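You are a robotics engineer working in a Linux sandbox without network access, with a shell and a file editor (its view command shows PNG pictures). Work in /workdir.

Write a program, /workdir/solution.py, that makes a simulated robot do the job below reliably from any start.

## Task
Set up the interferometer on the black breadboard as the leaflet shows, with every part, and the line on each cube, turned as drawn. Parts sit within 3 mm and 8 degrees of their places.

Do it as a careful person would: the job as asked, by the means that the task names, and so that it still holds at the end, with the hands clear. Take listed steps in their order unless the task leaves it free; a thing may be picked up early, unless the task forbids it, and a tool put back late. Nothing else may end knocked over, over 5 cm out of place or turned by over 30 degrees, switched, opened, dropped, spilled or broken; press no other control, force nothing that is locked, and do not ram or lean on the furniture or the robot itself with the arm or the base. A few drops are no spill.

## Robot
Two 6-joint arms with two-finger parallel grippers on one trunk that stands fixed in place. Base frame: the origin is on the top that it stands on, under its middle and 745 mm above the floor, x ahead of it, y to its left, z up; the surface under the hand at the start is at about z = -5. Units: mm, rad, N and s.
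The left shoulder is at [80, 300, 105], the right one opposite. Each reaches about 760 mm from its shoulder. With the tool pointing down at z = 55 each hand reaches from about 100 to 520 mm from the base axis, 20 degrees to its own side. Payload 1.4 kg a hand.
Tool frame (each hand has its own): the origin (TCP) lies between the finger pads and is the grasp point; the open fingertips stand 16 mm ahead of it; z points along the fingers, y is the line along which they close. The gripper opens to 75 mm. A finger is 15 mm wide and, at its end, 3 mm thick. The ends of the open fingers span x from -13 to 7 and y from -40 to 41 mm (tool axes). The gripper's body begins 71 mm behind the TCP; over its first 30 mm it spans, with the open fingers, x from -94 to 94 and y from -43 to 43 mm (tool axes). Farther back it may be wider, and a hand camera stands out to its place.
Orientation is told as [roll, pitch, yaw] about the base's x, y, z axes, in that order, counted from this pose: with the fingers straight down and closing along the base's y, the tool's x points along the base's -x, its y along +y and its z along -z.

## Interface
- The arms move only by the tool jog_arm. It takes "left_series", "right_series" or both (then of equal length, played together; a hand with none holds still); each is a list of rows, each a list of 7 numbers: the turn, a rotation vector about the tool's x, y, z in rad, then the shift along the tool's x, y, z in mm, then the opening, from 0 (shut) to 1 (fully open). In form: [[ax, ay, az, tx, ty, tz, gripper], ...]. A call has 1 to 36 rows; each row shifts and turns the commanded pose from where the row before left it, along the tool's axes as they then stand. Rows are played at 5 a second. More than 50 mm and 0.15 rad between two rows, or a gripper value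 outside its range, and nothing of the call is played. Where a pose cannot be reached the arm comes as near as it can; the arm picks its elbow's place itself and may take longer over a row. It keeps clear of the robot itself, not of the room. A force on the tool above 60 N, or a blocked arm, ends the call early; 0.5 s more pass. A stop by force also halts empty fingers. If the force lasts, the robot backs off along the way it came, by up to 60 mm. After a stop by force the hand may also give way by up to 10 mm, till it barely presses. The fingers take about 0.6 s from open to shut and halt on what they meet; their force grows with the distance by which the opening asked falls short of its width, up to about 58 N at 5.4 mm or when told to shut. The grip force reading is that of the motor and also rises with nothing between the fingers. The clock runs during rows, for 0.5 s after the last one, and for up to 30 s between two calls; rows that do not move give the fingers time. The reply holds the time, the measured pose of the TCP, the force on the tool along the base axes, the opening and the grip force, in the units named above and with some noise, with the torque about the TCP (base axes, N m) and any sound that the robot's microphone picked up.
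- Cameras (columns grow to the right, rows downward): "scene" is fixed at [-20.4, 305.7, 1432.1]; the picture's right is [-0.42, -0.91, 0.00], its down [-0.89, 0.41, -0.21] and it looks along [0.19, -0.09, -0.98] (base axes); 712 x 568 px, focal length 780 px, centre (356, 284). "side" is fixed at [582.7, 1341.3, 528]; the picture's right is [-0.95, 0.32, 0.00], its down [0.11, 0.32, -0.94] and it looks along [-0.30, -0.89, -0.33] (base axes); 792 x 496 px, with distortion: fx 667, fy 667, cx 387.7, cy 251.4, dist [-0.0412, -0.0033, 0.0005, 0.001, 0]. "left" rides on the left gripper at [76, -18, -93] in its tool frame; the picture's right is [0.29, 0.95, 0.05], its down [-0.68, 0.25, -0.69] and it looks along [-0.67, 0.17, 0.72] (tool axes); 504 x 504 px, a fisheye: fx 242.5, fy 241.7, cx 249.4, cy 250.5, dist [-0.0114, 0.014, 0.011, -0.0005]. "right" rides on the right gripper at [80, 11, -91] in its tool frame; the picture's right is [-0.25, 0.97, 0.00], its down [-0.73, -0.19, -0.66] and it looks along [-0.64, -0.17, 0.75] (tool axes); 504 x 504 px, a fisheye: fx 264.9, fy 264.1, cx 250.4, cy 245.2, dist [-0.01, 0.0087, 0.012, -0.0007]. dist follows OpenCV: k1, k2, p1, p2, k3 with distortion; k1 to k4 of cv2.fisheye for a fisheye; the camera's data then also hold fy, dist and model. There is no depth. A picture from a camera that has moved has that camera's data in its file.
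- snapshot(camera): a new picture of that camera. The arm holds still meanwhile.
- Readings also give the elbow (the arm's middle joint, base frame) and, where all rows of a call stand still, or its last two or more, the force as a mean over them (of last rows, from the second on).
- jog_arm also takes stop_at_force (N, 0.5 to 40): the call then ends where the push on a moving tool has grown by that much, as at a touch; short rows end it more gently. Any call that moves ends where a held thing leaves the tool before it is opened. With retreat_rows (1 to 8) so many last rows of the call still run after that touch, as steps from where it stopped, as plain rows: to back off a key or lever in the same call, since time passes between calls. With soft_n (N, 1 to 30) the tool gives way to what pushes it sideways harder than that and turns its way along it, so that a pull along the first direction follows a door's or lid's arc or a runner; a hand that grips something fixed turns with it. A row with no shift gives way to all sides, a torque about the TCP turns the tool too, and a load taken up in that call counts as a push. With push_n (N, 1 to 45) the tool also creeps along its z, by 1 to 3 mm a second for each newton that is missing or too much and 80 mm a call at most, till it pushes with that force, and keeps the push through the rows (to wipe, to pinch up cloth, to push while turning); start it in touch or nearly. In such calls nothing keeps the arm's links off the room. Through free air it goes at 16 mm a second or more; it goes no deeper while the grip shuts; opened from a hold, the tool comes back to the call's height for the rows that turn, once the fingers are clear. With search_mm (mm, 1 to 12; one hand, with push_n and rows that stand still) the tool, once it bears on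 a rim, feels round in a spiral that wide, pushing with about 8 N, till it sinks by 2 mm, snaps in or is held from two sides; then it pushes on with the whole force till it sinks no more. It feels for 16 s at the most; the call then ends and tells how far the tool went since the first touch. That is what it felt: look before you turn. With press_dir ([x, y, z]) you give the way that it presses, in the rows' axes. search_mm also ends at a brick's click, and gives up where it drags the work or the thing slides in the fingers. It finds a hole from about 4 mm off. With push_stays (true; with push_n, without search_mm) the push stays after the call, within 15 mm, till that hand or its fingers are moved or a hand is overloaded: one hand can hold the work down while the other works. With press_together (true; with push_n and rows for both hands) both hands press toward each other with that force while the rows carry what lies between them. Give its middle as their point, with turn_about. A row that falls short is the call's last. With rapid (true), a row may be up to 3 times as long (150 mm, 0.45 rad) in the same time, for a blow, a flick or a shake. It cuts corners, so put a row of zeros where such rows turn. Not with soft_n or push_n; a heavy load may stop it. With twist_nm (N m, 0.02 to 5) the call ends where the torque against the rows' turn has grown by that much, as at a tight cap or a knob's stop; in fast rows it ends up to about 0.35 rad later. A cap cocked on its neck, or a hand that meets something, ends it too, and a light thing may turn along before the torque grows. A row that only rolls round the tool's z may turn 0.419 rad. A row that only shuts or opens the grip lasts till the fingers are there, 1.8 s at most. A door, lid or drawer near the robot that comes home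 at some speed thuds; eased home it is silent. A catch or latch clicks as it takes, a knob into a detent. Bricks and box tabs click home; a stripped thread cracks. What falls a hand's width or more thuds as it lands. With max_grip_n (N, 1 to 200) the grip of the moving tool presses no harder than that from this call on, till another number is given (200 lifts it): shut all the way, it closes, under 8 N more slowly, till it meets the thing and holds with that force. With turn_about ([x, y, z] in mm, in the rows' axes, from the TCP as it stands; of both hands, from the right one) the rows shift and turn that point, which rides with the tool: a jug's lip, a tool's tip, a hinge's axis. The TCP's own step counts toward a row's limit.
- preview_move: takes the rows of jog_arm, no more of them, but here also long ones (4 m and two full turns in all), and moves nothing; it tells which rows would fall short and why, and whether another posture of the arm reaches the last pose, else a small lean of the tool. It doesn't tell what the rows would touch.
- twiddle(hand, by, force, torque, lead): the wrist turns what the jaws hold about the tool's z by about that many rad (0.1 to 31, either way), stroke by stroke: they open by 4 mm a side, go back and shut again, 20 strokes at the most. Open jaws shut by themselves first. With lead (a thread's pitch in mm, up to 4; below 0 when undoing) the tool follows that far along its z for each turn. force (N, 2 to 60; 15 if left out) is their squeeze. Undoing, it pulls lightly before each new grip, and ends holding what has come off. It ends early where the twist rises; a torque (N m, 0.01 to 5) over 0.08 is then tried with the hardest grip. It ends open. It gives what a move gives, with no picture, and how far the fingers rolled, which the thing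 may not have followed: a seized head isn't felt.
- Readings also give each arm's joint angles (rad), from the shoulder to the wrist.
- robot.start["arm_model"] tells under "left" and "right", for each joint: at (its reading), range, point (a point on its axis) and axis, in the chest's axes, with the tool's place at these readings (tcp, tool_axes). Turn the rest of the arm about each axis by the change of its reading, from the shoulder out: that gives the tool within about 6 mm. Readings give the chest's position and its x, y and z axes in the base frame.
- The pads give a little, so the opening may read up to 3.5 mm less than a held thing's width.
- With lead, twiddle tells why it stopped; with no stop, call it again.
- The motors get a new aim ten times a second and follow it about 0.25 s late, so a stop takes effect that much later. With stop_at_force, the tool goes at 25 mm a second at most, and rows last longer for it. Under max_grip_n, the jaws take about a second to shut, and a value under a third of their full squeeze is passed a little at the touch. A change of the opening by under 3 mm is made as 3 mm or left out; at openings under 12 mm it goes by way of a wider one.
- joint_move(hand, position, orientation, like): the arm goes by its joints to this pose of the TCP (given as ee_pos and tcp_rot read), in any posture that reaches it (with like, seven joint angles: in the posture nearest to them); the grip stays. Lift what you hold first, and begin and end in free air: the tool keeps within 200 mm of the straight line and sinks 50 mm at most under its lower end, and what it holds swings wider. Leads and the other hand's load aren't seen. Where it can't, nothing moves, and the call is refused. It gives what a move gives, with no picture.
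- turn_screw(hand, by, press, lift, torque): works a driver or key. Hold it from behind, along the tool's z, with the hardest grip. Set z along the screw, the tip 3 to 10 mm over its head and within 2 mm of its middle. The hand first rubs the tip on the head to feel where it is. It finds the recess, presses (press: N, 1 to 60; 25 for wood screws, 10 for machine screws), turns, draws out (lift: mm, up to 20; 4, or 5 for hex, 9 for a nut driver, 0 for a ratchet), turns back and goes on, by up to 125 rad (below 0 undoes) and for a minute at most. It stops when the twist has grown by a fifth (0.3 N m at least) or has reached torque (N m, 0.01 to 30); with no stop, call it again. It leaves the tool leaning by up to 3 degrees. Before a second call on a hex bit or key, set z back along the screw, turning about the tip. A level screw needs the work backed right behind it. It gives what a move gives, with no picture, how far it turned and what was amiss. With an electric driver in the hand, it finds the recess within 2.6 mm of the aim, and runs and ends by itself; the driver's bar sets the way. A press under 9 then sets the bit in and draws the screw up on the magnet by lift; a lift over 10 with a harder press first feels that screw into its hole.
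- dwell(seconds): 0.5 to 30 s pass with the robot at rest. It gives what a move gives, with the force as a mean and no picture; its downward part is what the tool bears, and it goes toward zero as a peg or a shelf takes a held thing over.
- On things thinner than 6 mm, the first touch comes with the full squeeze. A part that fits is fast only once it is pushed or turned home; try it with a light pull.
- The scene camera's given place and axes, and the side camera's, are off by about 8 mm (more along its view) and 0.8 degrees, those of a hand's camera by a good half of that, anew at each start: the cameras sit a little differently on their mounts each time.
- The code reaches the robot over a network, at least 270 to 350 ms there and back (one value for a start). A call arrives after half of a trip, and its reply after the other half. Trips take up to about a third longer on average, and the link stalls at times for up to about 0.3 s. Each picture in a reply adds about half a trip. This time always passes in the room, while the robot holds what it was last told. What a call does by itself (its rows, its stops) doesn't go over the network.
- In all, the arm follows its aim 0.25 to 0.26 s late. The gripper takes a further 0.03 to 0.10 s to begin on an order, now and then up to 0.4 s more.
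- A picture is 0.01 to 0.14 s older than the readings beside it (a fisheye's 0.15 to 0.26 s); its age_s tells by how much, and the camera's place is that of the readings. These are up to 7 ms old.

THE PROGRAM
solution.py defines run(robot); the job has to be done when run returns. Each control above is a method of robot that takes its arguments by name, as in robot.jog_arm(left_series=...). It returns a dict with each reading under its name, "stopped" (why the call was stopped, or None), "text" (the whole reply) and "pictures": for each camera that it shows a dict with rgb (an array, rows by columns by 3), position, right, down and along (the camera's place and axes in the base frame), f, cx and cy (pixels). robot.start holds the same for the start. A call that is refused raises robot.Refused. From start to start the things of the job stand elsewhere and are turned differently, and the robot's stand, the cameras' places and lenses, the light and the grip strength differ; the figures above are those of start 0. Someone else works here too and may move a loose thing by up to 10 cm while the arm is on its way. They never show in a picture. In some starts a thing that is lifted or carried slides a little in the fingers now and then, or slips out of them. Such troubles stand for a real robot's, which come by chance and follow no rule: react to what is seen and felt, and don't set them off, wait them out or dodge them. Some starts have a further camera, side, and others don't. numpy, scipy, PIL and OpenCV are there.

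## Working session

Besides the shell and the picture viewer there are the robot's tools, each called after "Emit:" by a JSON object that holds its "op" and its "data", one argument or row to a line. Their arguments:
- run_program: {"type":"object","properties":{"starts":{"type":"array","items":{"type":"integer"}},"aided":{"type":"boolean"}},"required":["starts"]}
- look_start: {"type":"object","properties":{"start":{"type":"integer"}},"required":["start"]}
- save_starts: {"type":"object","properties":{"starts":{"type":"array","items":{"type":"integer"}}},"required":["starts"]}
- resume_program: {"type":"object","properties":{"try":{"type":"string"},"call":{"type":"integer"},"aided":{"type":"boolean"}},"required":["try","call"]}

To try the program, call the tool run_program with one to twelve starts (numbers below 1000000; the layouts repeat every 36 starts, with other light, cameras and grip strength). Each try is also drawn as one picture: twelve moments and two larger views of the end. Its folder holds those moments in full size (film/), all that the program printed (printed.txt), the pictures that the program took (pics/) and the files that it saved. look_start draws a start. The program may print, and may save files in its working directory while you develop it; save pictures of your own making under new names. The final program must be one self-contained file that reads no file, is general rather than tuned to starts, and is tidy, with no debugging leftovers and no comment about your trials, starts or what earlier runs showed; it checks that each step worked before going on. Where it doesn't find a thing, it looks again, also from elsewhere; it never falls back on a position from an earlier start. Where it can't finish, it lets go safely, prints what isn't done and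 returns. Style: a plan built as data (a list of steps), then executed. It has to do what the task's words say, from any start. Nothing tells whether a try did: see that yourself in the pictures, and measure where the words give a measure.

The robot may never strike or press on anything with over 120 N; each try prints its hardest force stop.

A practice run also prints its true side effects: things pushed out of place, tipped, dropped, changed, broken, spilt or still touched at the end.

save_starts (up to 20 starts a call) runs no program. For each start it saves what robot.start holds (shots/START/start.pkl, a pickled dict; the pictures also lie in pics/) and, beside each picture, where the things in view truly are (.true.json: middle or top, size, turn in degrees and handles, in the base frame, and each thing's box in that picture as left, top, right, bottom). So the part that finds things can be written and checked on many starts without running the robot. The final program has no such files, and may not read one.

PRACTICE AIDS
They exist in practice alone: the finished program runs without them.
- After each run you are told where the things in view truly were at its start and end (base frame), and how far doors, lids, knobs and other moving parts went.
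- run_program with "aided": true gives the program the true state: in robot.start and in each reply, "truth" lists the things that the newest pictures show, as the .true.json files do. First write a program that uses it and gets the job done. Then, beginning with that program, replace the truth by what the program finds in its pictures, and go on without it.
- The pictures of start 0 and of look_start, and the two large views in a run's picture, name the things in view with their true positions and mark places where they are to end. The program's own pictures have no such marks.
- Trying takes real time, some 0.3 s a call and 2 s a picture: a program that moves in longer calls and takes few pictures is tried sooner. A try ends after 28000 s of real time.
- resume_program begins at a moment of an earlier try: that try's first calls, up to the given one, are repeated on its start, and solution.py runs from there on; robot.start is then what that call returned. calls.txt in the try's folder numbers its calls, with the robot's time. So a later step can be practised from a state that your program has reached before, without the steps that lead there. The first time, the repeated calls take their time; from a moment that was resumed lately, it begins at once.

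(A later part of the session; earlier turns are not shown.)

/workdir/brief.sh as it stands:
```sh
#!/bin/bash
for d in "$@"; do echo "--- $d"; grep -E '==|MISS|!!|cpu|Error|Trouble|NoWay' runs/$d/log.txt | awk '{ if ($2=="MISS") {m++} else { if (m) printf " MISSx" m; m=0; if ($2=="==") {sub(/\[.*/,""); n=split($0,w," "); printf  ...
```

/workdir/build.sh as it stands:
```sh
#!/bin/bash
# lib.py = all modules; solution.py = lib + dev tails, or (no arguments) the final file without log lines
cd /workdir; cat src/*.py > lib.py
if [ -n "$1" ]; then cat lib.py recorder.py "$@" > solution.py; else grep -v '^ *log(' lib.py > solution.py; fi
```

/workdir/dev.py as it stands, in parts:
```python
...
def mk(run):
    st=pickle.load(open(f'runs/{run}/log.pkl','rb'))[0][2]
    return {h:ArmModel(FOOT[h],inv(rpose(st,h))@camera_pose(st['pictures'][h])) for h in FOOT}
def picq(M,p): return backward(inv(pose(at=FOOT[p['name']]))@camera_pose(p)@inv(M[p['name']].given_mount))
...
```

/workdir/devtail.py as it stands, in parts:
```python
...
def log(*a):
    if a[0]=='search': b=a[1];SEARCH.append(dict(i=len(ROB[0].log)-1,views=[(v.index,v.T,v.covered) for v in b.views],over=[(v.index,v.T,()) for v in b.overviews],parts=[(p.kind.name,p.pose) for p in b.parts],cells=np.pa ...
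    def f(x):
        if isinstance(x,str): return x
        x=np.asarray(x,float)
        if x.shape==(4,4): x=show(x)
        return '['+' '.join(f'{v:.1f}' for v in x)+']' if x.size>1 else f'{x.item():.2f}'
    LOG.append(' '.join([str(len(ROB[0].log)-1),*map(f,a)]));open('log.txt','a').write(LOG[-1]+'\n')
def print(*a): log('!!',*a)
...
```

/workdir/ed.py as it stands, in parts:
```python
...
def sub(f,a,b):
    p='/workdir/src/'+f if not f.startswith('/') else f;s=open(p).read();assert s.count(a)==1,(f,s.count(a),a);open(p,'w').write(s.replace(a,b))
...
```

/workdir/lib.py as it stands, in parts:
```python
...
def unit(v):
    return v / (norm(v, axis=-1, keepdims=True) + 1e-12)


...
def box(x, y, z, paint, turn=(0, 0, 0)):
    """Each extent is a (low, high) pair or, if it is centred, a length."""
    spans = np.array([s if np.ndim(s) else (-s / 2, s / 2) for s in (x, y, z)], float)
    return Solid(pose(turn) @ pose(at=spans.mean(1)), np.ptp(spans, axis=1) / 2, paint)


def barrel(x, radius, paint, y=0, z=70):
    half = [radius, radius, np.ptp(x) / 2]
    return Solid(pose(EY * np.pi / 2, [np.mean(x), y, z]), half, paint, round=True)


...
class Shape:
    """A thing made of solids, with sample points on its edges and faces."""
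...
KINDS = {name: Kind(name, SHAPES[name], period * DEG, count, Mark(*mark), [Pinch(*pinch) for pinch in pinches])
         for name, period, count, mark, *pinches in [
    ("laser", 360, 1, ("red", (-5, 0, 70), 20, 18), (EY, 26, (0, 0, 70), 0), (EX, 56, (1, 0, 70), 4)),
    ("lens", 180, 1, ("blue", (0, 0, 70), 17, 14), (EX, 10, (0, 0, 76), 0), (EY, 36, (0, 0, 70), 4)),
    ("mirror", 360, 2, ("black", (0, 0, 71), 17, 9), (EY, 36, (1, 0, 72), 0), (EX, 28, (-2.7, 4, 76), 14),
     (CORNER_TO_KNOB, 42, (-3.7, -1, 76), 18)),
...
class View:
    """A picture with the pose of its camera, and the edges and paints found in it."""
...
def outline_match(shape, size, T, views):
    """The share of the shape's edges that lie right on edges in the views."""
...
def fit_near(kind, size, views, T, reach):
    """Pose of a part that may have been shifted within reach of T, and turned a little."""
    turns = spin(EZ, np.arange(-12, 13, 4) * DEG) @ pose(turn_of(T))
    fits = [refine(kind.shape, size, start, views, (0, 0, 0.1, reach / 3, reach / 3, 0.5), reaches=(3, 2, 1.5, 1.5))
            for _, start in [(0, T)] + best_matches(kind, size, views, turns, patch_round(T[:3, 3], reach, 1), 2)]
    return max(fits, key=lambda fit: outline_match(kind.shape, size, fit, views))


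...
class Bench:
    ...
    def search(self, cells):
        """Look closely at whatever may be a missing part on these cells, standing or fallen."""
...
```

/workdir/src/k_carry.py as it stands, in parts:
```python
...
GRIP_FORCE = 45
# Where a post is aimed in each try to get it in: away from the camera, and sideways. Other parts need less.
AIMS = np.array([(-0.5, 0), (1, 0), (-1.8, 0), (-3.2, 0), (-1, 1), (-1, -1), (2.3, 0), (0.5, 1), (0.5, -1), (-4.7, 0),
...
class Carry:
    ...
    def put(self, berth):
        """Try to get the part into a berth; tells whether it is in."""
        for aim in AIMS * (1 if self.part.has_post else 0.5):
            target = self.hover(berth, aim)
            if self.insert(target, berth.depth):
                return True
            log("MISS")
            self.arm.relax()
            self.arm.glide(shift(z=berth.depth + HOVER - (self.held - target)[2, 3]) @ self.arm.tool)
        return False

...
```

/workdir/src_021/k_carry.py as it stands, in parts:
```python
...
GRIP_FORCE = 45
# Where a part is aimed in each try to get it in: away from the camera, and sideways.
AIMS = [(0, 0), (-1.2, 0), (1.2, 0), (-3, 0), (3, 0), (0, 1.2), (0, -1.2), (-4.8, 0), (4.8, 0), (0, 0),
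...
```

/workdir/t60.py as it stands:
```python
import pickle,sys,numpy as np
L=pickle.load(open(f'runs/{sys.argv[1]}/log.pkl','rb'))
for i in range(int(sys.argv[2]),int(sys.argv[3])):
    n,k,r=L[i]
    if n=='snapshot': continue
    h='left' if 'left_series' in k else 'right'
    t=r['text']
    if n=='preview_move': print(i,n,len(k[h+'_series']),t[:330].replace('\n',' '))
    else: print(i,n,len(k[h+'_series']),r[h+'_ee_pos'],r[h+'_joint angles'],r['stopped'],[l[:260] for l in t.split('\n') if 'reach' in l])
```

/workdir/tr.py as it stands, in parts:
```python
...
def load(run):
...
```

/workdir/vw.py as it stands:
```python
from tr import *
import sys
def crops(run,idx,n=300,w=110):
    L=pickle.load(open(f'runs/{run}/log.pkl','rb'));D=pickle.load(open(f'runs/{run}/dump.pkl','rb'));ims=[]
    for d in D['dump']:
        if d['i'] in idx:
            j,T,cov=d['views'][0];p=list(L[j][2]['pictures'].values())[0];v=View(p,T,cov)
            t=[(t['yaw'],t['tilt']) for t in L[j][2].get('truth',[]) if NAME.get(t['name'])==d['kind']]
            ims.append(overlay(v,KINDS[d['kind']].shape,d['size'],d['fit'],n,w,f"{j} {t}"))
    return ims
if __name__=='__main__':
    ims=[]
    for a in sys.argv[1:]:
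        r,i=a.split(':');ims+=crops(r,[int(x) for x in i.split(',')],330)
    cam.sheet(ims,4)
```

Emit:
{"op": "run_program", "data": {
  "starts": [64,65,67,69]
}}

```text
start 64: the program ran to its end; ended at 1353 s after 615 calls; force stops 0; side effects: none; picture: runs/033_start64/film.png
truly, at the start (base frame, mm): diode laser middle [465.0, -327.0, 42.0], turned 54.0 degrees; expander lens middle [245.0, -240.0, 44.0], turned 86.0 degrees; cube platform middle [455.0, -6.0, 31.0], turned -112.0 degrees; cube platform middle [262.0, 327.0, 31.0], turned -39.0 degrees; steering mirror middle [294.0, -438.0, 44.0], turned -111.0 degrees; steering mirror middle [243.0, -406.0, 44.0], turned -139.0 degrees; phase plate holder middle [179.0, 168.0, 30.0], turned 19.0 degrees; fringe screen middle [385.0, 232.0, 51.0], turned 21.0 degrees; beam trap middle [179.0, 110.0, 42.0], turned 172.0 degrees; beam splitter cube middle [93.0, 24.0, 12.0], turned 27.0 degrees; beam splitter cube middle [83.0, -50.0, 12.0], turned 122.0 degrees; phase plate middle [380.0, -380.0, 28.0], turned 72.0 degrees; post stand middle [385.0, 232.0, 14.0], turned -90.0 degrees; post stand middle [312.0, -290.0, 14.0], turned -90.0 degrees; phase plate stand middle [380.0, -380.0, 7.0], turned -108.0 degrees; objective cell middle [352.0, -503.0, 8.0], turned -127.0 degrees
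truly, at the end (base frame, mm): diode laser middle [227.0, 112.0, 59.0], turned -92.0 degrees; expander lens middle [227.0, 50.0, 61.0], turned 179.0 degrees; cube platform middle [313.0, -141.0, 48.0], turned -179.0 degrees; cube platform middle [226.0, -13.0, 48.0], turned -179.0 degrees; steering mirror middle [223.0, -143.0, 61.0], turned 136.0 degrees; steering mirror middle [317.0, -12.0, 61.0], turned -45.0 degrees; phase plate holder middle [314.0, -78.0, 47.0], turned -2.0 degrees; fringe screen middle [313.0, -204.0, 64.0], turned 179.0 degrees; beam trap middle [375.0, -141.0, 59.0], turned -90.0 degrees; beam splitter cube middle [313.0, -140.0, 87.0], turned -88.0 degrees; beam splitter cube middle [225.0, -13.0, 87.0], turned 91.0 degrees; phase plate middle [315.0, -77.0, 90.0], turned 178.0 degrees; cage rod middle [205.0, -677.0, 65.0], turned -79.0 degrees; cage rod middle [248.0, -669.0, 65.0], turned -79.0 degrees; cage rod middle [291.0, -661.0, 65.0], turned -79.0 degrees; rod stand middle [270.0, -665.0, 13.0], turned -79.0 degrees
615 !! All parts are seated as drawn. 615 cpu 144.16 MB 706.02

start 65: the program ran to its end; ended at 1087 s after 537 calls; force stops 0; side effects: none; picture: runs/033_start65/film.png
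truly, at the start (base frame, mm): diode laser middle [132.0, -96.0, 32.0], turned 8.0 degrees; expander lens middle [278.0, -444.0, 34.0], turned 62.0 degrees; cube platform middle [421.0, -43.0, 22.0], turned -27.0 degrees; cube platform middle [438.0, -210.0, 22.0], turned 80.0 degrees; steering mirror middle [101.0, 103.0, 34.0], turned 31.0 degrees; steering mirror middle [450.0, -111.0, 34.0], turned -125.0 degrees; phase plate holder middle [473.0, -494.0, 21.0], turned -178.0 degrees; fringe screen middle [318.0, 221.0, 40.0], turned -68.0 degrees; beam trap middle [186.0, -148.0, 32.0], turned -117.0 degrees; beam splitter cube middle [186.0, -487.0, 4.0], turned 32.0 degrees; beam splitter cube middle [350.0, -410.0, 4.0], turned -129.0 degrees; phase plate middle [460.0, -416.0, 19.0], turned 94.0 degrees; post stand middle [335.0, -336.0, 5.0], turned -81.0 degrees; post stand middle [318.0, 221.0, 5.0], turned -77.0 degrees; phase plate stand middle [460.0, -416.0, 0.0], turned -86.0 degrees; objective cell middle [398.0, -515.0, 1.0], turned -33.0 degrees
truly, at the end (base frame, mm): diode laser middle [236.0, 64.0, 48.0], turned -89.0 degrees; expander lens middle [238.0, 6.0, 50.0], turned -178.0 degrees; cube platform middle [328.0, -167.0, 38.0], turned 3.0 degrees; cube platform middle [241.0, -52.0, 38.0], turned -177.0 degrees; steering mirror middle [325.0, -47.0, 50.0], turned -43.0 degrees; steering mirror middle [243.0, -172.0, 50.0], turned 136.0 degrees; phase plate holder middle [326.0, -108.0, 37.0], turned -178.0 degrees; fringe screen middle [330.0, -226.0, 52.0], turned -178.0 degrees; beam trap middle [386.0, -165.0, 48.0], turned -88.0 degrees; beam splitter cube middle [328.0, -167.0, 74.0], turned 93.0 degrees; beam splitter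 cube middle [241.0, -53.0, 74.0], turned -87.0 degrees; phase plate middle [326.0, -108.0, 77.0], turned -178.0 degrees; lamp puck middle [198.0, -584.0, 7.0], turned -54.0 degrees; cage rod middle [329.0, -693.0, 63.0], turned -67.0 degrees; target cell middle [303.0, -614.0, 1.0], turned -134.0 degrees; cage rod middle [372.0, -675.0, 63.0], turned -67.0 degrees
537 !! All parts are seated as drawn. 537 cpu 124.82 MB 694.38

start 67: the program ran to its end; ended at 1459 s after 743 calls; force stops 0; side effects: none; picture: runs/033_start67/film.png
truly, at the start (base frame, mm): diode laser middle [122.0, 175.0, 36.0], turned 100.0 degrees; expander lens middle [341.0, 529.0, 38.0], turned -42.0 degrees; cube platform middle [231.0, 183.0, 26.0], turned -55.0 degrees; cube platform middle [232.0, 330.0, 26.0], turned -142.0 degrees; steering mirror middle [74.0, -137.0, 38.0], turned 115.0 degrees; steering mirror middle [399.0, -47.0, 38.0], turned 164.0 degrees; phase plate holder middle [382.0, -185.0, 25.0], turned -7.0 degrees; fringe screen middle [363.0, 399.0, 44.0], turned -31.0 degrees; beam trap middle [445.0, -230.0, 36.0], turned -70.0 degrees; beam splitter cube middle [120.0, -4.0, 8.0], turned -113.0 degrees; beam splitter cube middle [462.0, -27.0, 8.0], turned 74.0 degrees; phase plate middle [319.0, -182.0, 22.0], turned 96.0 degrees; objective cell middle [345.0, -356.0, 5.0], turned -87.0 degrees; post stand middle [363.0, 399.0, 9.0], turned -102.0 degrees; phase plate stand middle [319.0, -182.0, 3.0], turned -84.0 degrees; cage rod middle [323.0, -458.0, 59.0], turned -86.0 degrees
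truly, at the end (base frame, mm): diode laser middle [285.0, 301.0, 52.0], turned -97.0 degrees; expander lens middle [279.0, 243.0, 54.0], turned -7.0 degrees; cube platform middle [272.0, 184.0, 42.0], turned -96.0 degrees; cube platform middle [342.0, 56.0, 42.0], turned -95.0 degrees; steering mirror middle [257.0, 63.0, 54.0], turned 130.0 degrees; steering mirror middle [357.0, 176.0, 54.0], turned -52.0 degrees; phase plate holder middle [349.0, 115.0, 41.0], turned -6.0 degrees; fringe screen middle [335.0, -3.0, 56.0], turned -7.0 degrees; beam trap middle [400.0, 49.0, 52.0], turned -96.0 degrees; beam splitter cube middle [343.0, 55.0, 78.0], turned -95.0 degrees; beam splitter cube middle [272.0, 184.0, 78.0], turned -96.0 degrees; phase plate middle [349.0, 115.0, 81.0], turned 174.0 degrees; cage plate middle [135.0, -701.0, 2.0], turned -114.0 degrees; cage rod middle [240.0, -463.0, 59.0], turned -86.0 degrees; cage base middle [209.0, -584.0, 7.0], turned -91.0 degrees; cage rod middle [280.0, -459.0, 59.0], turned -86.0 degrees
743 !! All parts are seated as drawn. 743 cpu 143.36 MB 781.46

start 69: the program ran to its end; ended at 1884 s after 905 calls; force stops 0; side effects: none; picture: runs/033_start69/film.png
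truly, at the start (base frame, mm): diode laser middle [327.0, -503.0, 46.0], turned 139.0 degrees; expander lens middle [193.0, -224.0, 47.0], turned 36.0 degrees; cube platform middle [409.0, 191.0, 34.0], turned -40.0 degrees; cube platform middle [103.0, 97.0, 34.0], turned 59.0 degrees; steering mirror middle [443.0, -137.0, 47.0], turned -89.0 degrees; steering mirror middle [466.0, -262.0, 47.0], turned -104.0 degrees; phase plate holder middle [423.0, -79.0, 33.0], turned -143.0 degrees; fringe screen middle [325.0, 110.0, 55.0], turned 85.0 degrees; beam trap middle [297.0, 69.0, 45.0], turned 146.0 degrees; beam splitter cube middle [337.0, -589.0, 14.0], turned -119.0 degrees; beam splitter cube middle [553.0, -401.0, 14.0], turned -52.0 degrees; phase plate middle [408.0, -476.0, 30.0], turned 124.0 degrees; lamp puck middle [217.0, -677.0, 16.0], turned -56.0 degrees; target cell middle [321.0, -680.0, 9.0], turned -87.0 degrees; objective cell middle [364.0, -647.0, 9.0], turned -139.0 degrees; post stand middle [325.0, 110.0, 15.0], turned -82.0 degrees
truly, at the end (base frame, mm): diode laser middle [215.0, 5.0, 63.0], turned -86.0 degrees; expander lens middle [219.0, -61.0, 65.0], turned 4.0 degrees; cube platform middle [223.0, -128.0, 52.0], turned -86.0 degrees; cube platform middle [325.0, -256.0, 52.0], turned -177.0 degrees; steering mirror middle [319.0, -120.0, 65.0], turned -41.0 degrees; steering mirror middle [230.0, -264.0, 65.0], turned 138.0 degrees; phase plate holder middle [321.0, -189.0, 51.0], turned -175.0 degrees; fringe screen middle [329.0, -323.0, 68.0], turned 3.0 degrees; beam trap middle [391.0, -252.0, 63.0], turned -87.0 degrees; beam splitter cube middle [324.0, -255.0, 93.0], turned 93.0 degrees; beam splitter cube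 middle [223.0, -127.0, 93.0], turned -86.0 degrees; phase plate middle [322.0, -189.0, 96.0], turned -175.0 degrees; lamp puck middle [217.0, -677.0, 16.0], turned -56.0 degrees; target cell middle [321.0, -680.0, 9.0], turned -87.0 degrees; cage rod middle [333.0, -774.0, 73.0], turned -66.0 degrees; objective cell middle [364.0, -647.0, 9.0], turned -139.0 degrees
905 !! All parts are seated as drawn. 905 cpu 189.90 MB 748.60
```

```bash
cd /workdir && ./brief.sh $(cd runs; ls -d 033_*); df -h . | tail -1
```

```text
--- 033_start64
 | 148 trap r 2.90/-12 | 171 plate-h l 4.52/-36 | 195 lens l 1.36/-42 MISSx2 | 236 lens l 0.69/-30 | 257 platform l 2.35/-12 | 283 platform r 5.20/-18 | 307 screen l 4.48/-36 | 334 screen r 0.46/-24 MISSx1 | 364 laser r 5.86/-24 | 387 laser l 0.59/-30 MISSx2 | 432 mirror r 5.68/-18 | 456 mirror r 1.19/-6
464 !! Setback: the right arm was stopped: stopped in row 10 (right hand): the held thing left the tool; the commanded pose is now the measured one.
 | 490 mirror r 1.15/-6 | 512 mirror r 1.96/-18 | 532 plate r 5.00/-12 | 550 cube r 7.69/-6 | 569 cube r 8.54/-6
615 !! All parts are seated as drawn.
615 cpu 144.16 MB 706.02
--- 033_start65
 | 151 platform r 2.49/-24 MISSx1 | 181 trap r 1.35/-6 | 201 platform r 5.40/-30 | 226 plate-h r 3.07/-30 | 249 screen r 2.65/-48 MISSx9 | 353 lens r 1.11/-24 | 372 laser l 0.58/-12 | 397 mirror r 3.84/6 | 421 mirror r 2.28/-24 | 442 plate r 2.22/-24 | 462 cube r 6.17/-18 | 484 cube r 7.72/-6
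537 !! All parts are seated as drawn.
537 cpu 124.82 MB 694.38
--- 033_start67
 | 166 platform l 2.22/-18 | 189 platform l 5.04/-18 MISSx3 | 240 mirror r 1.54/-42 | 266 mirror l 3.95/-24 | 292 plate-h r 4.98/-36 MISSx2 | 332 trap r 4.74/-24 | 355 screen l 1.24/-24 | 380 lens l 1.39/-24 MISSx4 | 431 laser l 4.33/6 MISSx1 | 459 plate l 3.02/-30 MISSx18 | 630 plate l 0.70/-24 | 650 cube l 9.83/-12 | 673 cube l 19.49/12
743 !! All parts are seated as drawn.
743 cpu 143.36 MB 781.46
--- 033_start69
 | 167 lens r 1.74/0 | 189 mirror r 5.35/-36 MISSx2 | 229 mirror r 1.58/0 | 249 platform l 3.26/-30
264 !! Setback: the platform has slipped out of the fingers.
 | 306 platform l 5.06/-18 | 330 platform r 23.14/-120 | 385 platform l 4.09/-48
399 !! While carrying the platform: the left arm can't go straight there.
 MISSx13 | 530 platform r 1.44/-18 | 556 plate-h r 4.27/-36 MISSx2 | 595 trap l 11.22/-36 MISSx2 | 638 trap r 2.00/-12 MISSx3 | 695 screen r 1.02/-24 | 717 laser r 0.85/-18 MISSx1 | 746 mirror r 1.02/-24 | 770 plate r 4.70/-12 | 790 cube r 7.88/-12 | 817 cube r 5.85/-18
827 !! Setback: the fingers didn't close on the cube.
 | 856 cube r 8.99/-18
905 !! All parts are seated as drawn.
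905 cpu 189.90 MB 748.60
/dev/vda        252G   17G   65G  21% /
```

```bash
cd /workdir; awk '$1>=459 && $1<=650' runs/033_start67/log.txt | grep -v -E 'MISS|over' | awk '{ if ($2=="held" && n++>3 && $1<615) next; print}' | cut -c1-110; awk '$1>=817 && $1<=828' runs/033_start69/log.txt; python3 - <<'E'
import pickle
D=pickle.load(open('/workdir/runs/033_start67/dump.pkl','rb'))
print([d['i'] for d in D['dump'] if d['kind']=='plate'])
E
```

```text
459 look 1.77 [0.0 0.0 0.0 0.3 -0.1 0.0]
459 == plate left 3.02 5.72 -30.00 42.22 [318.9 -182.9 5.0]
462 look 2.08 [0.0 0.0 -2.0 0.4 2.7 0.0]
463 down [0.5 0.1 0.1 1.4 -3.6 4.6]
468 closed -0.72 [0.2 -0.2 -0.1 -1.6 0.7 -1.1]
470 held [2.3 5.1] [-0.6 0.0 -1.3 0.5 -0.3 2.0] [-0.3 -0.6 -2.0]
470 berth 0.00 10.40
473 held [4.4 5.0] [-0.3 0.0 -0.5 0.0 -0.1 0.0] [-0.0 -0.0 -0.0]
476 lower 3.40 [2.0 -1.3 9.7]
479 held [4.7 5.2] [-0.4 0.0 -0.4 0.1 -0.0 0.1] [0.0 0.1 -0.1]
484 lower 3.40 [3.0 -1.4 8.9]
487 held [5.0 4.9] [-0.1 -0.0 -0.1 0.0 -0.1 0.1] [0.0 0.0 -0.1]
490 lower 3.40 [2.1 -1.5 9.3]
499 lower 3.40 [3.1 -1.8 8.5]
506 lower 3.40 [1.9 -1.6 8.8]
514 lower 3.40 [2.4 -1.5 8.7]
520 lower 3.40 [1.6 -1.1 8.4]
529 lower 3.40 [1.6 -1.1 7.1]
530 lower -3.00 [4.0 -1.2 6.5]
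544 lower 3.40 [1.1 -0.7 6.0]
545 lower -3.00 [3.6 -1.0 5.3]
552 lower 3.40 [5.3 -2.4 9.0]
565 lower 3.40 [5.6 -1.4 8.4]
571 lower 3.40 [1.8 -0.7 10.7]
579 lower 3.40 [3.1 -2.5 10.1]
587 lower 3.40 [2.7 -2.0 10.1]
593 lower 3.40 [5.3 -4.1 11.4]
603 lower 3.40 [3.7 -0.1 11.2]
611 lower 3.40 [6.7 -4.2 11.9]
618 lower 3.40 [4.4 -2.4 12.0]
620 berth 6.69 0.00
623 held [5.8 6.0] [-0.0 0.0 0.0 -0.9 -0.1 -1.6] [0.0 -0.0 1.8]
626 lower -3.00 [-0.2 -0.0 2.2]
630 look 2.31 [0.0 0.0 -1.8 -0.2 -2.9 -0.0]
630 == plate left 0.70 5.72 -24.00 37.11 [162.6 613.8 0.2]
633 look 2.46 [0.0 0.0 -0.0 -0.8 0.8 0.0]
634 down [0.0 0.1 -0.3 1.6 -0.1 0.4]
635 closed -1.02 [-0.0 0.1 -0.1 1.6 0.1 0.4]
637 held [2.8 5.3] [-0.6 -0.0 -0.8 -0.7 -0.3 0.7] [0.9 0.3 -0.4]
637 berth 0.00 10.40
640 held [4.8 5.0] [0.1 0.0 0.0 0.1 0.0 0.3] [-0.0 -0.0 -0.3]
645 lower 3.40 [-0.7 0.4 3.5]
646 lower -3.00 [0.8 -0.5 0.1]
650 look 2.03 [0.0 0.0 0.2 -0.3 0.2 0.1]
650 == cube left 9.83 23.84 -12.00 24.99 [116.8 -7.3 0.2]
817 look 2.58 [0.0 0.0 0.5 -0.5 -0.5 0.2]
817 == cube right 5.85 26.83 -18.00 26.93 [546.8 -404.4 2.1]
820 look 2.95 [0.0 0.0 0.8 0.1 0.2 -0.8]
821 down [0.3 0.6 -0.1 0.7 -2.5 3.9]
824 closed -26.83 [0.3 0.7 -0.4 2.6 -0.9 3.9]
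827 !! Setback: the fingers didn't close on the cube.
[462, 470, 473, 479, 487, 493, 502, 509, 517, 523, 533, 548, 555, 568, 574, 582, 590, 596, 606, 614, 623, 630, 633, 637, 640, 650, 741]
```

```bash
cd /workdir && python3 vw.py 033_start67:462,473,479,517,548,590,614,640 033_start69:820; python3 t60.py 033_start69 821 827 | cut -c1-200;  python3 t60.py 033_start67 463 477 | cut -c1-200; grep -A6 '^856 ==' runs/033_start69/log.txt
```

```text
821 jog_arm 15 [552.1, -400.7, 25.3] [-0.185, 0.867, 0.0, 0.972, 1.051, 1.794, 0.728] None []
822 jog_arm 9 [553.0, -397.8, 31.6] [-0.18, 0.869, 0.0, 0.942, 1.077, 1.796, 0.73] None []
823 jog_arm 8 [552.9, -400.9, 30.7] [-0.185, 0.871, 0.0, 0.944, 1.073, 1.796, 0.728] None []
824 jog_arm 3 [551.6, -400.6, 24.3] [-0.185, 0.871, 0.0, 0.97, 1.054, 1.796, 0.73] None []
825 jog_arm 3 [552.1, -399.3, 23.9] [-0.183, 0.873, 0.0, 0.97, 1.052, 1.796, 0.73] None []
826 jog_arm 3 [552.2, -399.5, 24.0] [-0.183, 0.871, 0.0, 0.97, 1.052, 1.796, 0.73] None []
463 jog_arm 15 [314.3, -188.5, 52.7] [1.061, 0.81, 0.0, 1.026, 0.771, 1.372, -0.389] None []
464 jog_arm 9 [319.3, -188.6, 64.7] [1.052, 0.812, 0.0, 0.979, 0.806, 1.374, -0.389] None []
465 jog_arm 7 [316.5, -185.3, 46.8] [1.054, 0.808, 0.0, 1.052, 0.752, 1.372, -0.391] None []
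466 jog_arm 10 [317.0, -186.4, 59.9] [1.054, 0.81, 0.0, 0.998, 0.805, 1.372, -0.391] None []
467 jog_arm 8 [316.7, -186.8, 58.9] [1.056, 0.81, 0.0, 1.002, 0.798, 1.372, -0.391] None []
468 jog_arm 3 [317.7, -188.3, 58.7] [1.056, 0.812, 0.0, 1.004, 0.789, 1.372, -0.391] None []
469 jog_arm 10 [322.2, -185.5, 104.9] [1.045, 0.826, 0.0, 0.796, 0.976, 1.372, -0.393] None []
471 preview_move 19 every row is in reach
472 jog_arm 19 [347.9, 109.5, 137.2] [0.663, -0.035, 0.0, 1.859, 0.812, 1.847, 0.445] None []
474 jog_arm 2 [346.2, 112.2, 133.3] [0.658, -0.04, 0.0, 1.876, 0.803, 1.838, 0.431] None []
475 jog_arm 7 [346.0, 110.4, 125.7] [0.661, -0.038, 0.0, 1.906, 0.771, 1.84, 0.435] None []
476 jog_arm 7 [346.7, 109.4, 121.4] [0.663, -0.047, 0.0, 1.937, 0.731, 1.84, 0.435] None []
856 == cube right 8.99 26.83 -18.00 26.93 [519.0 -316.0 2.1]
861 look 2.64 [0.0 0.0 0.7 -0.3 -0.6 -0.4]
862 down [0.5 -0.0 0.1 0.5 -3.1 -4.4]
864 closed -0.33 [0.3 0.0 -0.3 0.8 0.7 1.4]
866 held [4.3 6.6] [1.5 0.0 -0.1 0.6 0.1 0.3] [-0.1 -0.7 -0.5]
866 berth 0.00 6.12
869 held [2.3 6.0] [-0.3 -0.0 0.1 0.6 -0.0 1.8] [-0.0 0.1 -1.9]
```

View /workdir/v/a.png

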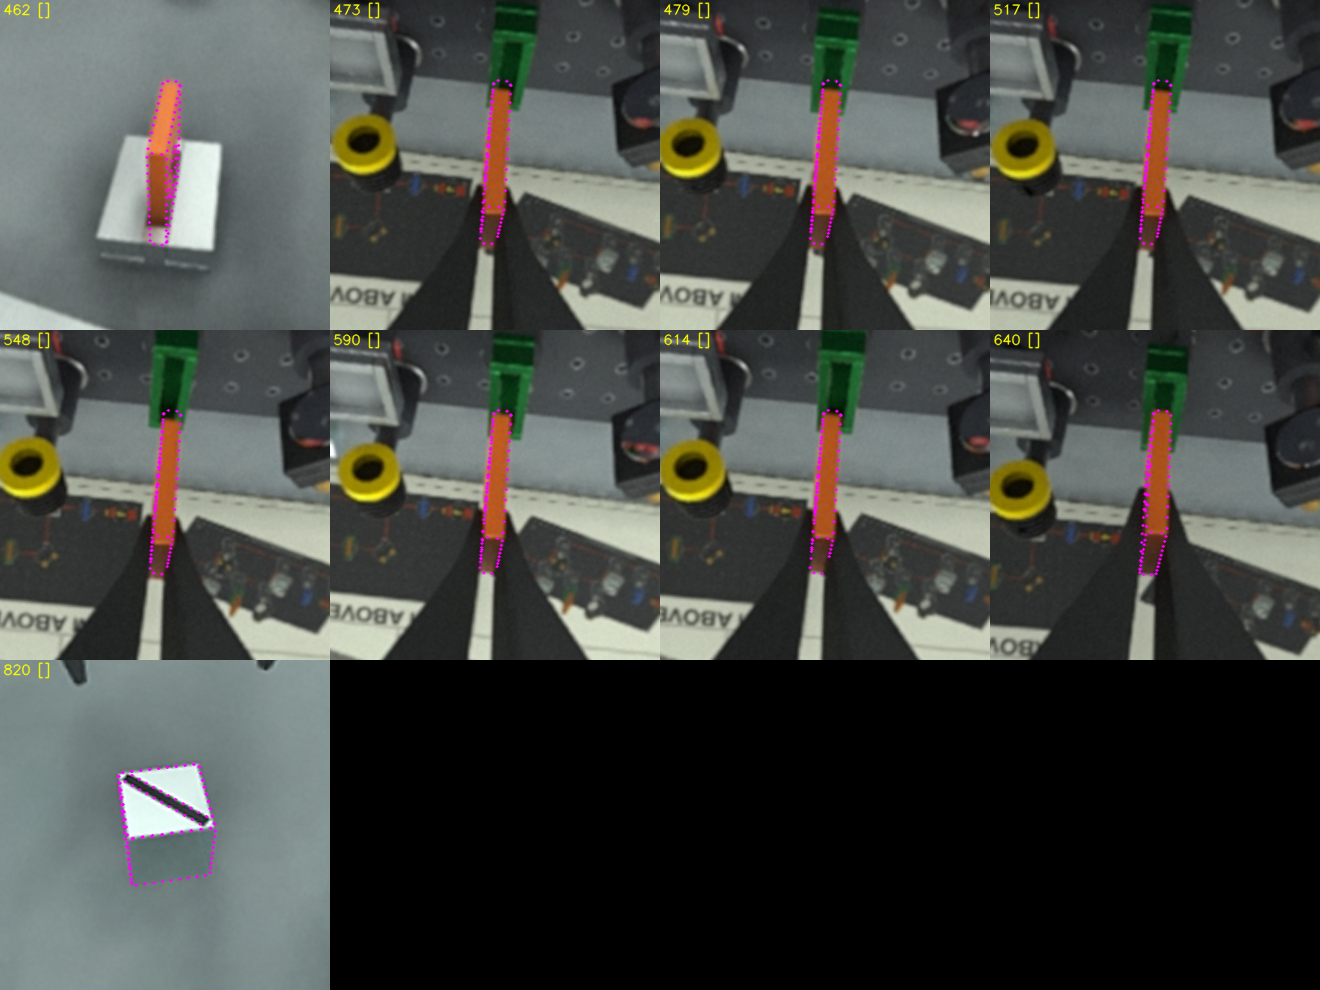

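```bash
cd /workdir && cat > t84.py <<'E'
from dev import *
import glob,re
for f in sorted(glob.glob('runs/0[23]*_*/log.txt')):
    if int(f[5:8])<21: continue
    Ls=open(f).read().split('\n');D=pickle.load(open(f.replace('log.txt','dump.pkl'),'rb'))
    for n,l in enumerate(Ls):
        if re.search('== plate (l|r)',l) and ' look ' in Ls[n+1]:
            m=n+2
            while ' look ' not in Ls[m] and '!!' not in Ls[m]: m+=1
            i=int(Ls[n+1].split()[0]);d=[d for d in D['dump'] if d['i']==i][0];T0=d['args'][0];T=d['fit'];eye=d['views'][0][1][:3,3]
            away=unit((T[:3,3]-eye)*(1,1,0));miss=sum('MISS' in x for x in Ls[n:m])
            print(f[5:17],i,'w',l.split()[5][:3],'away %.1f'%((T-T0)[:3,3]@away),'z %.1f'%(T-T0)[2,3],'miss',miss,[x.split('] [')[-1] for x in Ls[n:m] if 'held' in x][:1])
E
python3 t84.py
```

```text
021_start12/ 451 w 6.3 away -0.6 z 0.0 miss 0 ['0.1 -0.8 -1.0]']
021_start22/ 458 w 5.6 away 0.0 z -0.2 miss 0 ['0.2 0.1 0.4]']
021_start30/ 534 w 5.5 away -0.7 z 0.1 miss 1 ['-0.2 -0.4 0.6]']
021_start8/l 457 w 5.8 away -0.7 z 0.1 miss 1 ['0.1 -0.7 -0.1]']
022_start47/ 606 w 5.8 away -0.1 z 0.1 miss 0 ['0.5 -0.8 -0.0]']
022_start50/ 330 w 6.2 away -0.6 z 0.0 miss 0 ['-0.2 0.1 0.6]']
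022_start51/ 540 w 5.8 away -0.5 z 0.1 miss 0 ['0.2 0.4 -1.1]']
022_start63/ 516 w 5.7 away 1.3 z 0.1 miss 0 ['-0.0 -0.0 -0.5]']
023_start36/ 439 w 5.7 away -1.0 z 0.0 miss 0 ['0.9 0.6 -0.7]']
023_start38/ 744 w 5.6 away -0.9 z 0.1 miss 0 ['-0.1 1.0 0.3]']
023_start39/ 439 w 6.3 away -0.3 z 0.0 miss 0 ['-0.0 0.4 -1.1]']
023_start68/ 698 w 5.7 away 3.8 z -0.1 miss 0 []
023_start68/ 737 w 5.7 away 2.2 z -0.1 miss 0 ['-0.4 0.3 -2.0]']
024_start40/ 514 w 6.0 away -1.0 z 0.1 miss 0 ['0.2 -0.5 -0.8]']
024_start41/ 567 w 5.5 away -2.3 z -0.1 miss 0 ['0.0 0.4 0.2]']
024_start42/ 793 w 5.6 away -1.6 z -0.1 miss 0 ['-0.4 -0.7 -0.4]']
024_start45/ 664 w 5.6 away -0.7 z 0.1 miss 0 ['-0.4 -0.2 1.0]']
025_start46/ 456 w 6.3 away -0.6 z -0.0 miss 0 ['0.2 0.9 0.4]']
025_start49/ 3193 w 5.5 away -2.4 z -0.3 miss 16 ['-1.1 -0.5 -0.1]']
025_start49/ 3333 w 5.5 away 1.6 z -0.3 miss 0 ['0.4 0.1 -0.9]']
025_start52/ 581 w 5.9 away -1.7 z 0.1 miss 1 ['0.8 -0.7 1.1]']
025_start53/ 440 w 5.9 away 0.9 z 0.1 miss 0 ['0.3 0.1 1.1]']
026_start49/ 425 w 5.5 away -0.7 z -0.1 miss 0 ['-0.2 1.2 1.2]']
026_start49/ 445 w 5.5 away -0.4 z 0.0 miss 0 ['-0.8 -0.7 1.0]']
026_start52/ 508 w 5.9 away -0.1 z -0.1 miss 0 ['-0.1 0.3 0.7]']
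026_start54/ 479 w 6.1 away -0.6 z -0.0 miss 0 ['-0.4 0.7 -0.3]']
026_start55/ 397 w 5.9 away -1.0 z 0.0 miss 0 ['0.7 0.1 -0.9]']
029_start56/ 460 w 5.9 away -1.2 z 0.1 miss 0 ['-0.6 1.3 -0.2]']
029_start57/ 430 w 5.6 away -0.8 z 0.1 miss 0 ['0.8 -0.2 -0.2]']
029_start59/ 472 w 6.4 away 0.5 z 0.1 miss 0 ['-0.0 0.3 0.1]']
029_start88/ 772 w 5.9 away -0.2 z 0.0 miss 0 ['0.4 -0.6 1.1]']
032_start16/ 597 w 5.9 away 4.2 z -0.0 miss 6 ['-0.8 -0.1 -1.5]']
032_start60/ 499 w 6.4 away 0.5 z 0.0 miss 1 ['0.3 0.1 -1.4]']
032_start61/ 429 w 6.0 away -1.8 z 0.1 miss 0 ['-0.1 -0.5 -0.9]']
032_start62/ 430 w 6.2 away 0.9 z -0.1 miss 1 ['0.6 -0.4 0.7]']
033_start64/ 535 w 6.0 away -1.1 z -0.1 miss 0 ['-0.5 -1.8 -0.2]']
033_start65/ 445 w 5.6 away 0.0 z 0.0 miss 0 ['0.4 -0.6 -1.0]']
033_start67/ 462 w 5.7 away -2.6 z 0.0 miss 18 ['-0.3 -0.6 -2.0]']
033_start67/ 633 w 5.7 away -0.8 z 0.0 miss 0 ['0.9 0.3 -0.4]']
033_start69/ 773 w 6.4 away -0.2 z 0.0 miss 0 ['0.6 -0.1 -0.3]']
```

```bash
cd /workdir && cat > t85.py <<'E'
from dev import *
import glob,re,os
if not os.path.exists('b/plates.pkl'):
    C=[]
    for f in sorted(glob.glob('runs/0[23]*_*/log.txt')):
        if int(f[5:8])<21 or '025_start49' in f: continue
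        Ls=open(f).read().split('\n');D=pickle.load(open(f.replace('log.txt','dump.pkl'),'rb'));L=pickle.load(open(f.replace('log.txt','log.pkl'),'rb'))
        for n,l in enumerate(Ls):
            if re.search('== (plate|screen) (l|r)',l) and ' look ' in Ls[n+1]:
                m=n+2
                while ' look ' not in Ls[m] and '!!' not in Ls[m]: m+=1
                i=int(Ls[n+1].split()[0]);d=[d for d in D['dump'] if d['i']==i][0]
                C.append((f[5:16],d,list(L[i][2]['pictures'].values())[0],sum('MISS' in x for x in Ls[n:m])))
    pickle.dump(C,open('b/plates.pkl','wb'))
C=pickle.load(open('b/plates.pkl','rb'))
K=[KINDS['plate']]+[KINDS['plate']._replace(shape=Shape(box(5.8,35.4,(z,45.8),"orange"),barrel((-2.9,2.9),9.5,None,z=20))) for z in (10.4,10.9)]
R=[]
for name,d,p,miss in C:
    if d['kind']!='plate': continue
    j,T,cov=d['views'][0];v=View(p,T,cov);T0=d['args'][0];away=unit((T0-T)[:3,3]*(1,1,0))
    F=[fit_near(k,d['size'],[v],T0,6) for k in K]
    R.append([(x-T0)[:3,3]@away for x in F]);print(name,np.round(R[-1],1),np.round([outline_match(k.shape,d['size'],x,[v]) for k,x in zip(K,F)],2),miss)
print(np.mean(R,0),np.std(R,0))
E
OMP_NUM_THREADS=1 python3 t85.py
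```

```text
021_start12 [-0.6 -1.1 -1.1] [0.37 0.48 0.47] 0
021_start22 [ 0.  -0.8 -0.9] [0.53 0.53 0.54] 0
021_start30 [-0.7 -0.8 -0.8] [0.46 0.45 0.45] 1
021_start8/ [-0.7 -1.  -1. ] [0.48 0.52 0.51] 1
022_start47 [-0.1 -0.3 -0.2] [0.47 0.45 0.45] 0
022_start50 [-0.6 -0.9 -0.9] [0.5 0.5 0.5] 0
022_start51 [-0.5 -0.4 -0.5] [0.49 0.5  0.5 ] 0
022_start63 [1.3 1.4 1.5] [0.5  0.51 0.51] 0
023_start36 [-1.  -1.3 -1.3] [0.48 0.46 0.46] 0
023_start38 [-0.9 -1.  -1. ] [0.46 0.5  0.49] 0
023_start39 [-0.3 -0.5 -0.5] [0.48 0.49 0.48] 0
023_start68 [ 3.8 -1.4 -1.9] [0.41 0.49 0.51] 0
023_start68 [ 2.2  5.1 -1.4] [0.5  0.48 0.5 ] 0
024_start40 [-1.  -1.3 -1.4] [0.6  0.53 0.54] 0
024_start41 [-2.3 -2.6 -2.8] [0.47 0.46 0.48] 0
024_start42 [-1.6 -1.7 -1.8] [0.61 0.53 0.54] 0
024_start45 [-0.7 -0.7 -0.6] [0.39 0.41 0.42] 0
025_start46 [-0.6 -0.8 -0.4] [0.45 0.5  0.52] 0
025_start52 [-1.7 -1.6 -1.5] [0.43 0.52 0.52] 1
025_start53 [0.8 0.4 0.5] [0.51 0.42 0.45] 0
026_start49 [-0.7 -1.3 -1.3] [0.56 0.5  0.5 ] 0
026_start49 [-0.4 -0.7 -0.6] [0.65 0.67 0.68] 0
026_start52 [-0.1 -3.2 -3.2] [0.42 0.49 0.49] 0
026_start54 [-0.6 -1.1 -1.3] [0.55 0.5  0.51] 0
026_start55 [-1.  -1.  -1.1] [0.42 0.45 0.46] 0
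029_start56 [-1.2 -0.9 -1.1] [0.45 0.48 0.49] 0
029_start57 [-0.8 -0.7 -1. ] [0.41 0.42 0.41] 0
029_start59 [ 0.5 -0.4 -0.7] [0.56 0.53 0.53] 0
029_start88 [-0.2 -0.6 -0.9] [0.54 0.51 0.52] 0
032_start16 [ 4.1 -2.1 -2.2] [0.38 0.43 0.44] 6
032_start60 [0.5 0.4 0.5] [0.39 0.41 0.43] 1
032_start61 [-1.8 -1.9 -1.8] [0.4  0.46 0.48] 0
032_start62 [ 0.9 -0.5 -0.2] [0.47 0.5  0.53] 1
033_start64 [-1.1 -1.7 -1.9] [0.56 0.6  0.6 ] 0
033_start65 [ 0.  -0.3 -0.3] [0.51 0.49 0.48] 0
033_start67 [-2.6 -2.6 -2.7] [0.52 0.47 0.49] 18
033_start67 [-0.8 -1.1 -1.1] [0.61 0.6  0.6 ] 0
033_start69 [-0.2 -0.3 -0.3] [0.57 0.53 0.54] 0
[-0.28 -0.82 -1.03] [1.36 1.28 0.89]
```

```bash
cd /workdir && cat > /tmp/e.py <<'E'
from ed import *
sub('k_carry.py','''AIMS * (1 if self.part.has_post else 0.5)''','''AIMS * (1, 1 if self.part.has_post else 0.6)''')
sub('k_carry.py','''# Where a post is aimed in each try to get it in: away from the camera, and sideways. Other parts need less.''','''# Where a part is aimed in each try to get it in: away from the camera, and sideways.''')
E
PYTHONPATH=. python3 /tmp/e.py; ./build.sh; python3 - <<'E'
import ast,re,collections
s=open('/workdir/solution.py').read();t=ast.parse(s);words=collections.Counter(re.findall(r'\w+',s))
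names=set()
for n in ast.walk(t):
    if isinstance(n,(ast.FunctionDef,ast.ClassDef)): names.add(n.name)
    if isinstance(n,ast.Name) and isinstance(n.ctx,ast.Store): names.add(n.id)
    if isinstance(n,ast.Attribute) and isinstance(n.ctx,ast.Store): names.add(n.attr)
    if isinstance(n,ast.alias): names.add((n.asname or n.name).split('.')[0])
print([n for n in names if words[n]<2])
for f in ast.walk(t):
    if isinstance(f,ast.FunctionDef):
        st={n.id for n in ast.walk(f) if isinstance(n,ast.Name) and isinstance(n.ctx,ast.Store)}|{a.arg for a in f.args.args};ld={n.id for n in ast.walk(f) if isinstance(n,ast.Name) and isinstance(n.ctx,ast.Load)}
        if st-ld-{'_','self'}: print(f.name,st-ld-{'_','self'})
print(len(s.split('\n')))
E
grep -n -v '^ *log(' src/*.py | awk -F: '{l=$0; sub(/^[^:]*:[^:]*:/,"",l); if (length(l)>120) print}'; head -22 solution.py
```

```text
['run']
2170
src/b_shapes.py:110:            if cv2.pointPolygonTest(support, (0, 0), True) > 0.45 * height and all(P[2, :3] @ normal > -0.9 for P in poses):
src/f_match.py:39:            return view.lens.project(np.float32(p) @ np.swapaxes(to_camera[:, :3, :3], 1, 2) + to_camera[:, None, :3, 3])
src/g_room.py:75:        quality = quality * ((norm(nearest[..., :2] - place, axis=-1) > radius + 8) | (nearest[..., 2] > min(height, 500)))
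src/g_search.py:86:    """Pose, in the tool frame, of a part that was at T and may since have rolled, or slid in one of these directions."""
src/g_search.py:93:    return max(fits, key=lambda fit: outline_match(kind.shape, size, fit, [view]) * (1 - 0.12 * ramp(norm(fit - T), 1, 6)))
src/g_search.py:104:        inner, outer = (sample(sums, pixels[:, None] + half[:, None, None] * grid((-1, 1), (-1, 1)), border=cv2.BORDER_REPLICATE)
src/g_search.py:117:    turns = pose(Rotation.random(int(350 * kind.period), chance).as_rotvec()) @ pose(at=-size * np.array(kind.mark.centre))
src/g_search.py:120:        trials = [about(place, nudge(chance.normal(0, spread * np.repeat([0.12, 2.5], 3), (250, 6)))) @ T for _, T in found]
src/g_search.py:124:    return max(fits, key=lambda fit: outline_match(kind.shape, size, fit, views) * match(kind.shape, size, fit, views)[0])
src/i_bench.py:102:        return Room(self.table, maps, [apply(T, self.size * outline) for shape, T in things for outline in shape.outlines])
src/i_bench.py:147:        self.scene_pose = fuse(self.scene_pose, SCENE_NOISE, board @ rescaled(from_above.camera, size), from_above.spread)
src/i_bench.py:211:        known = [apply(part.pose, self.size * np.array(part.kind.mark.centre)) for part in self.parts if part.kind.name == kind.name]
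src/i_bench.py:213:        odds = sample(cv2.GaussianBlur(self.unexplained() * (overview.bare_table == 0), (0, 0), 4), overview.project(points))
src/i_bench.py:215:        return [point for point in find_blobs(kind.mark.paint, self.size * kind.mark.radius, self.views, points, odds, 10)
src/i_bench.py:245:                cv2.fillConvexPoly(known, cv2.convexHull(np.int32(overview.project(apply(part.pose, self.size * outline)))), 1)
src/i_bench.py:259:        needed = np.interp(self.novelty(part) + 0.3 * faint, (0.55, 0.85), (0.15, 0.05) if part.fallen else (0.09, 0.07))
src/i_bench.py:295:        sure, likely = (sample(h, to_cells(points), cv2.INTER_NEAREST) for h in (self.backdrop[0], self.room().maps[..., 1]))
src/j_route.py:123:        berths = [berth._replace(pose=berth.pose @ turn) for turn in standing_turns(self.part.kind, 30) for berth in free]
src/l_plan.py:77:        gaps = [norm(self.bench.on_board(part.pose)[:2, 3] - (step.x, step.y)) for part in parts if part.kind.name != step.name]
src/l_plan.py:83:        berths = [Berth(berth.pose @ turn, 0, 0) for berth in self.bench.free_berths(part, self.bench.room(without=part))[:8]
src/l_plan.py:109:        choices = [(grip.price - 20 * errand.parts[route.part], route, grip) for route in routes for grip in route.best_grips()]
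"""Set up the two path interferometer on the breadboard, as its leaflet shows.

The arms and cameras are calibrated on the breadboard's grid of holes. The parts are found
by fitting their shapes to the pictures. Then each step of PLAN carries one part to its seat.
Units: mm, rad, N. Poses are 4 x 4 matrices in the base frame unless said otherwise.
"""
import copy
import itertools
from collections import Counter, namedtuple
from functools import cached_property, lru_cache

import cv2
import numpy as np
from numpy.linalg import inv, norm
from scipy import ndimage
from scipy.optimize import least_squares
from scipy.spatial import ConvexHull, KDTree
from scipy.spatial.transform import Rotation

# ---------------------------------------------------------------- geometry

DEG = np.pi / 180
```

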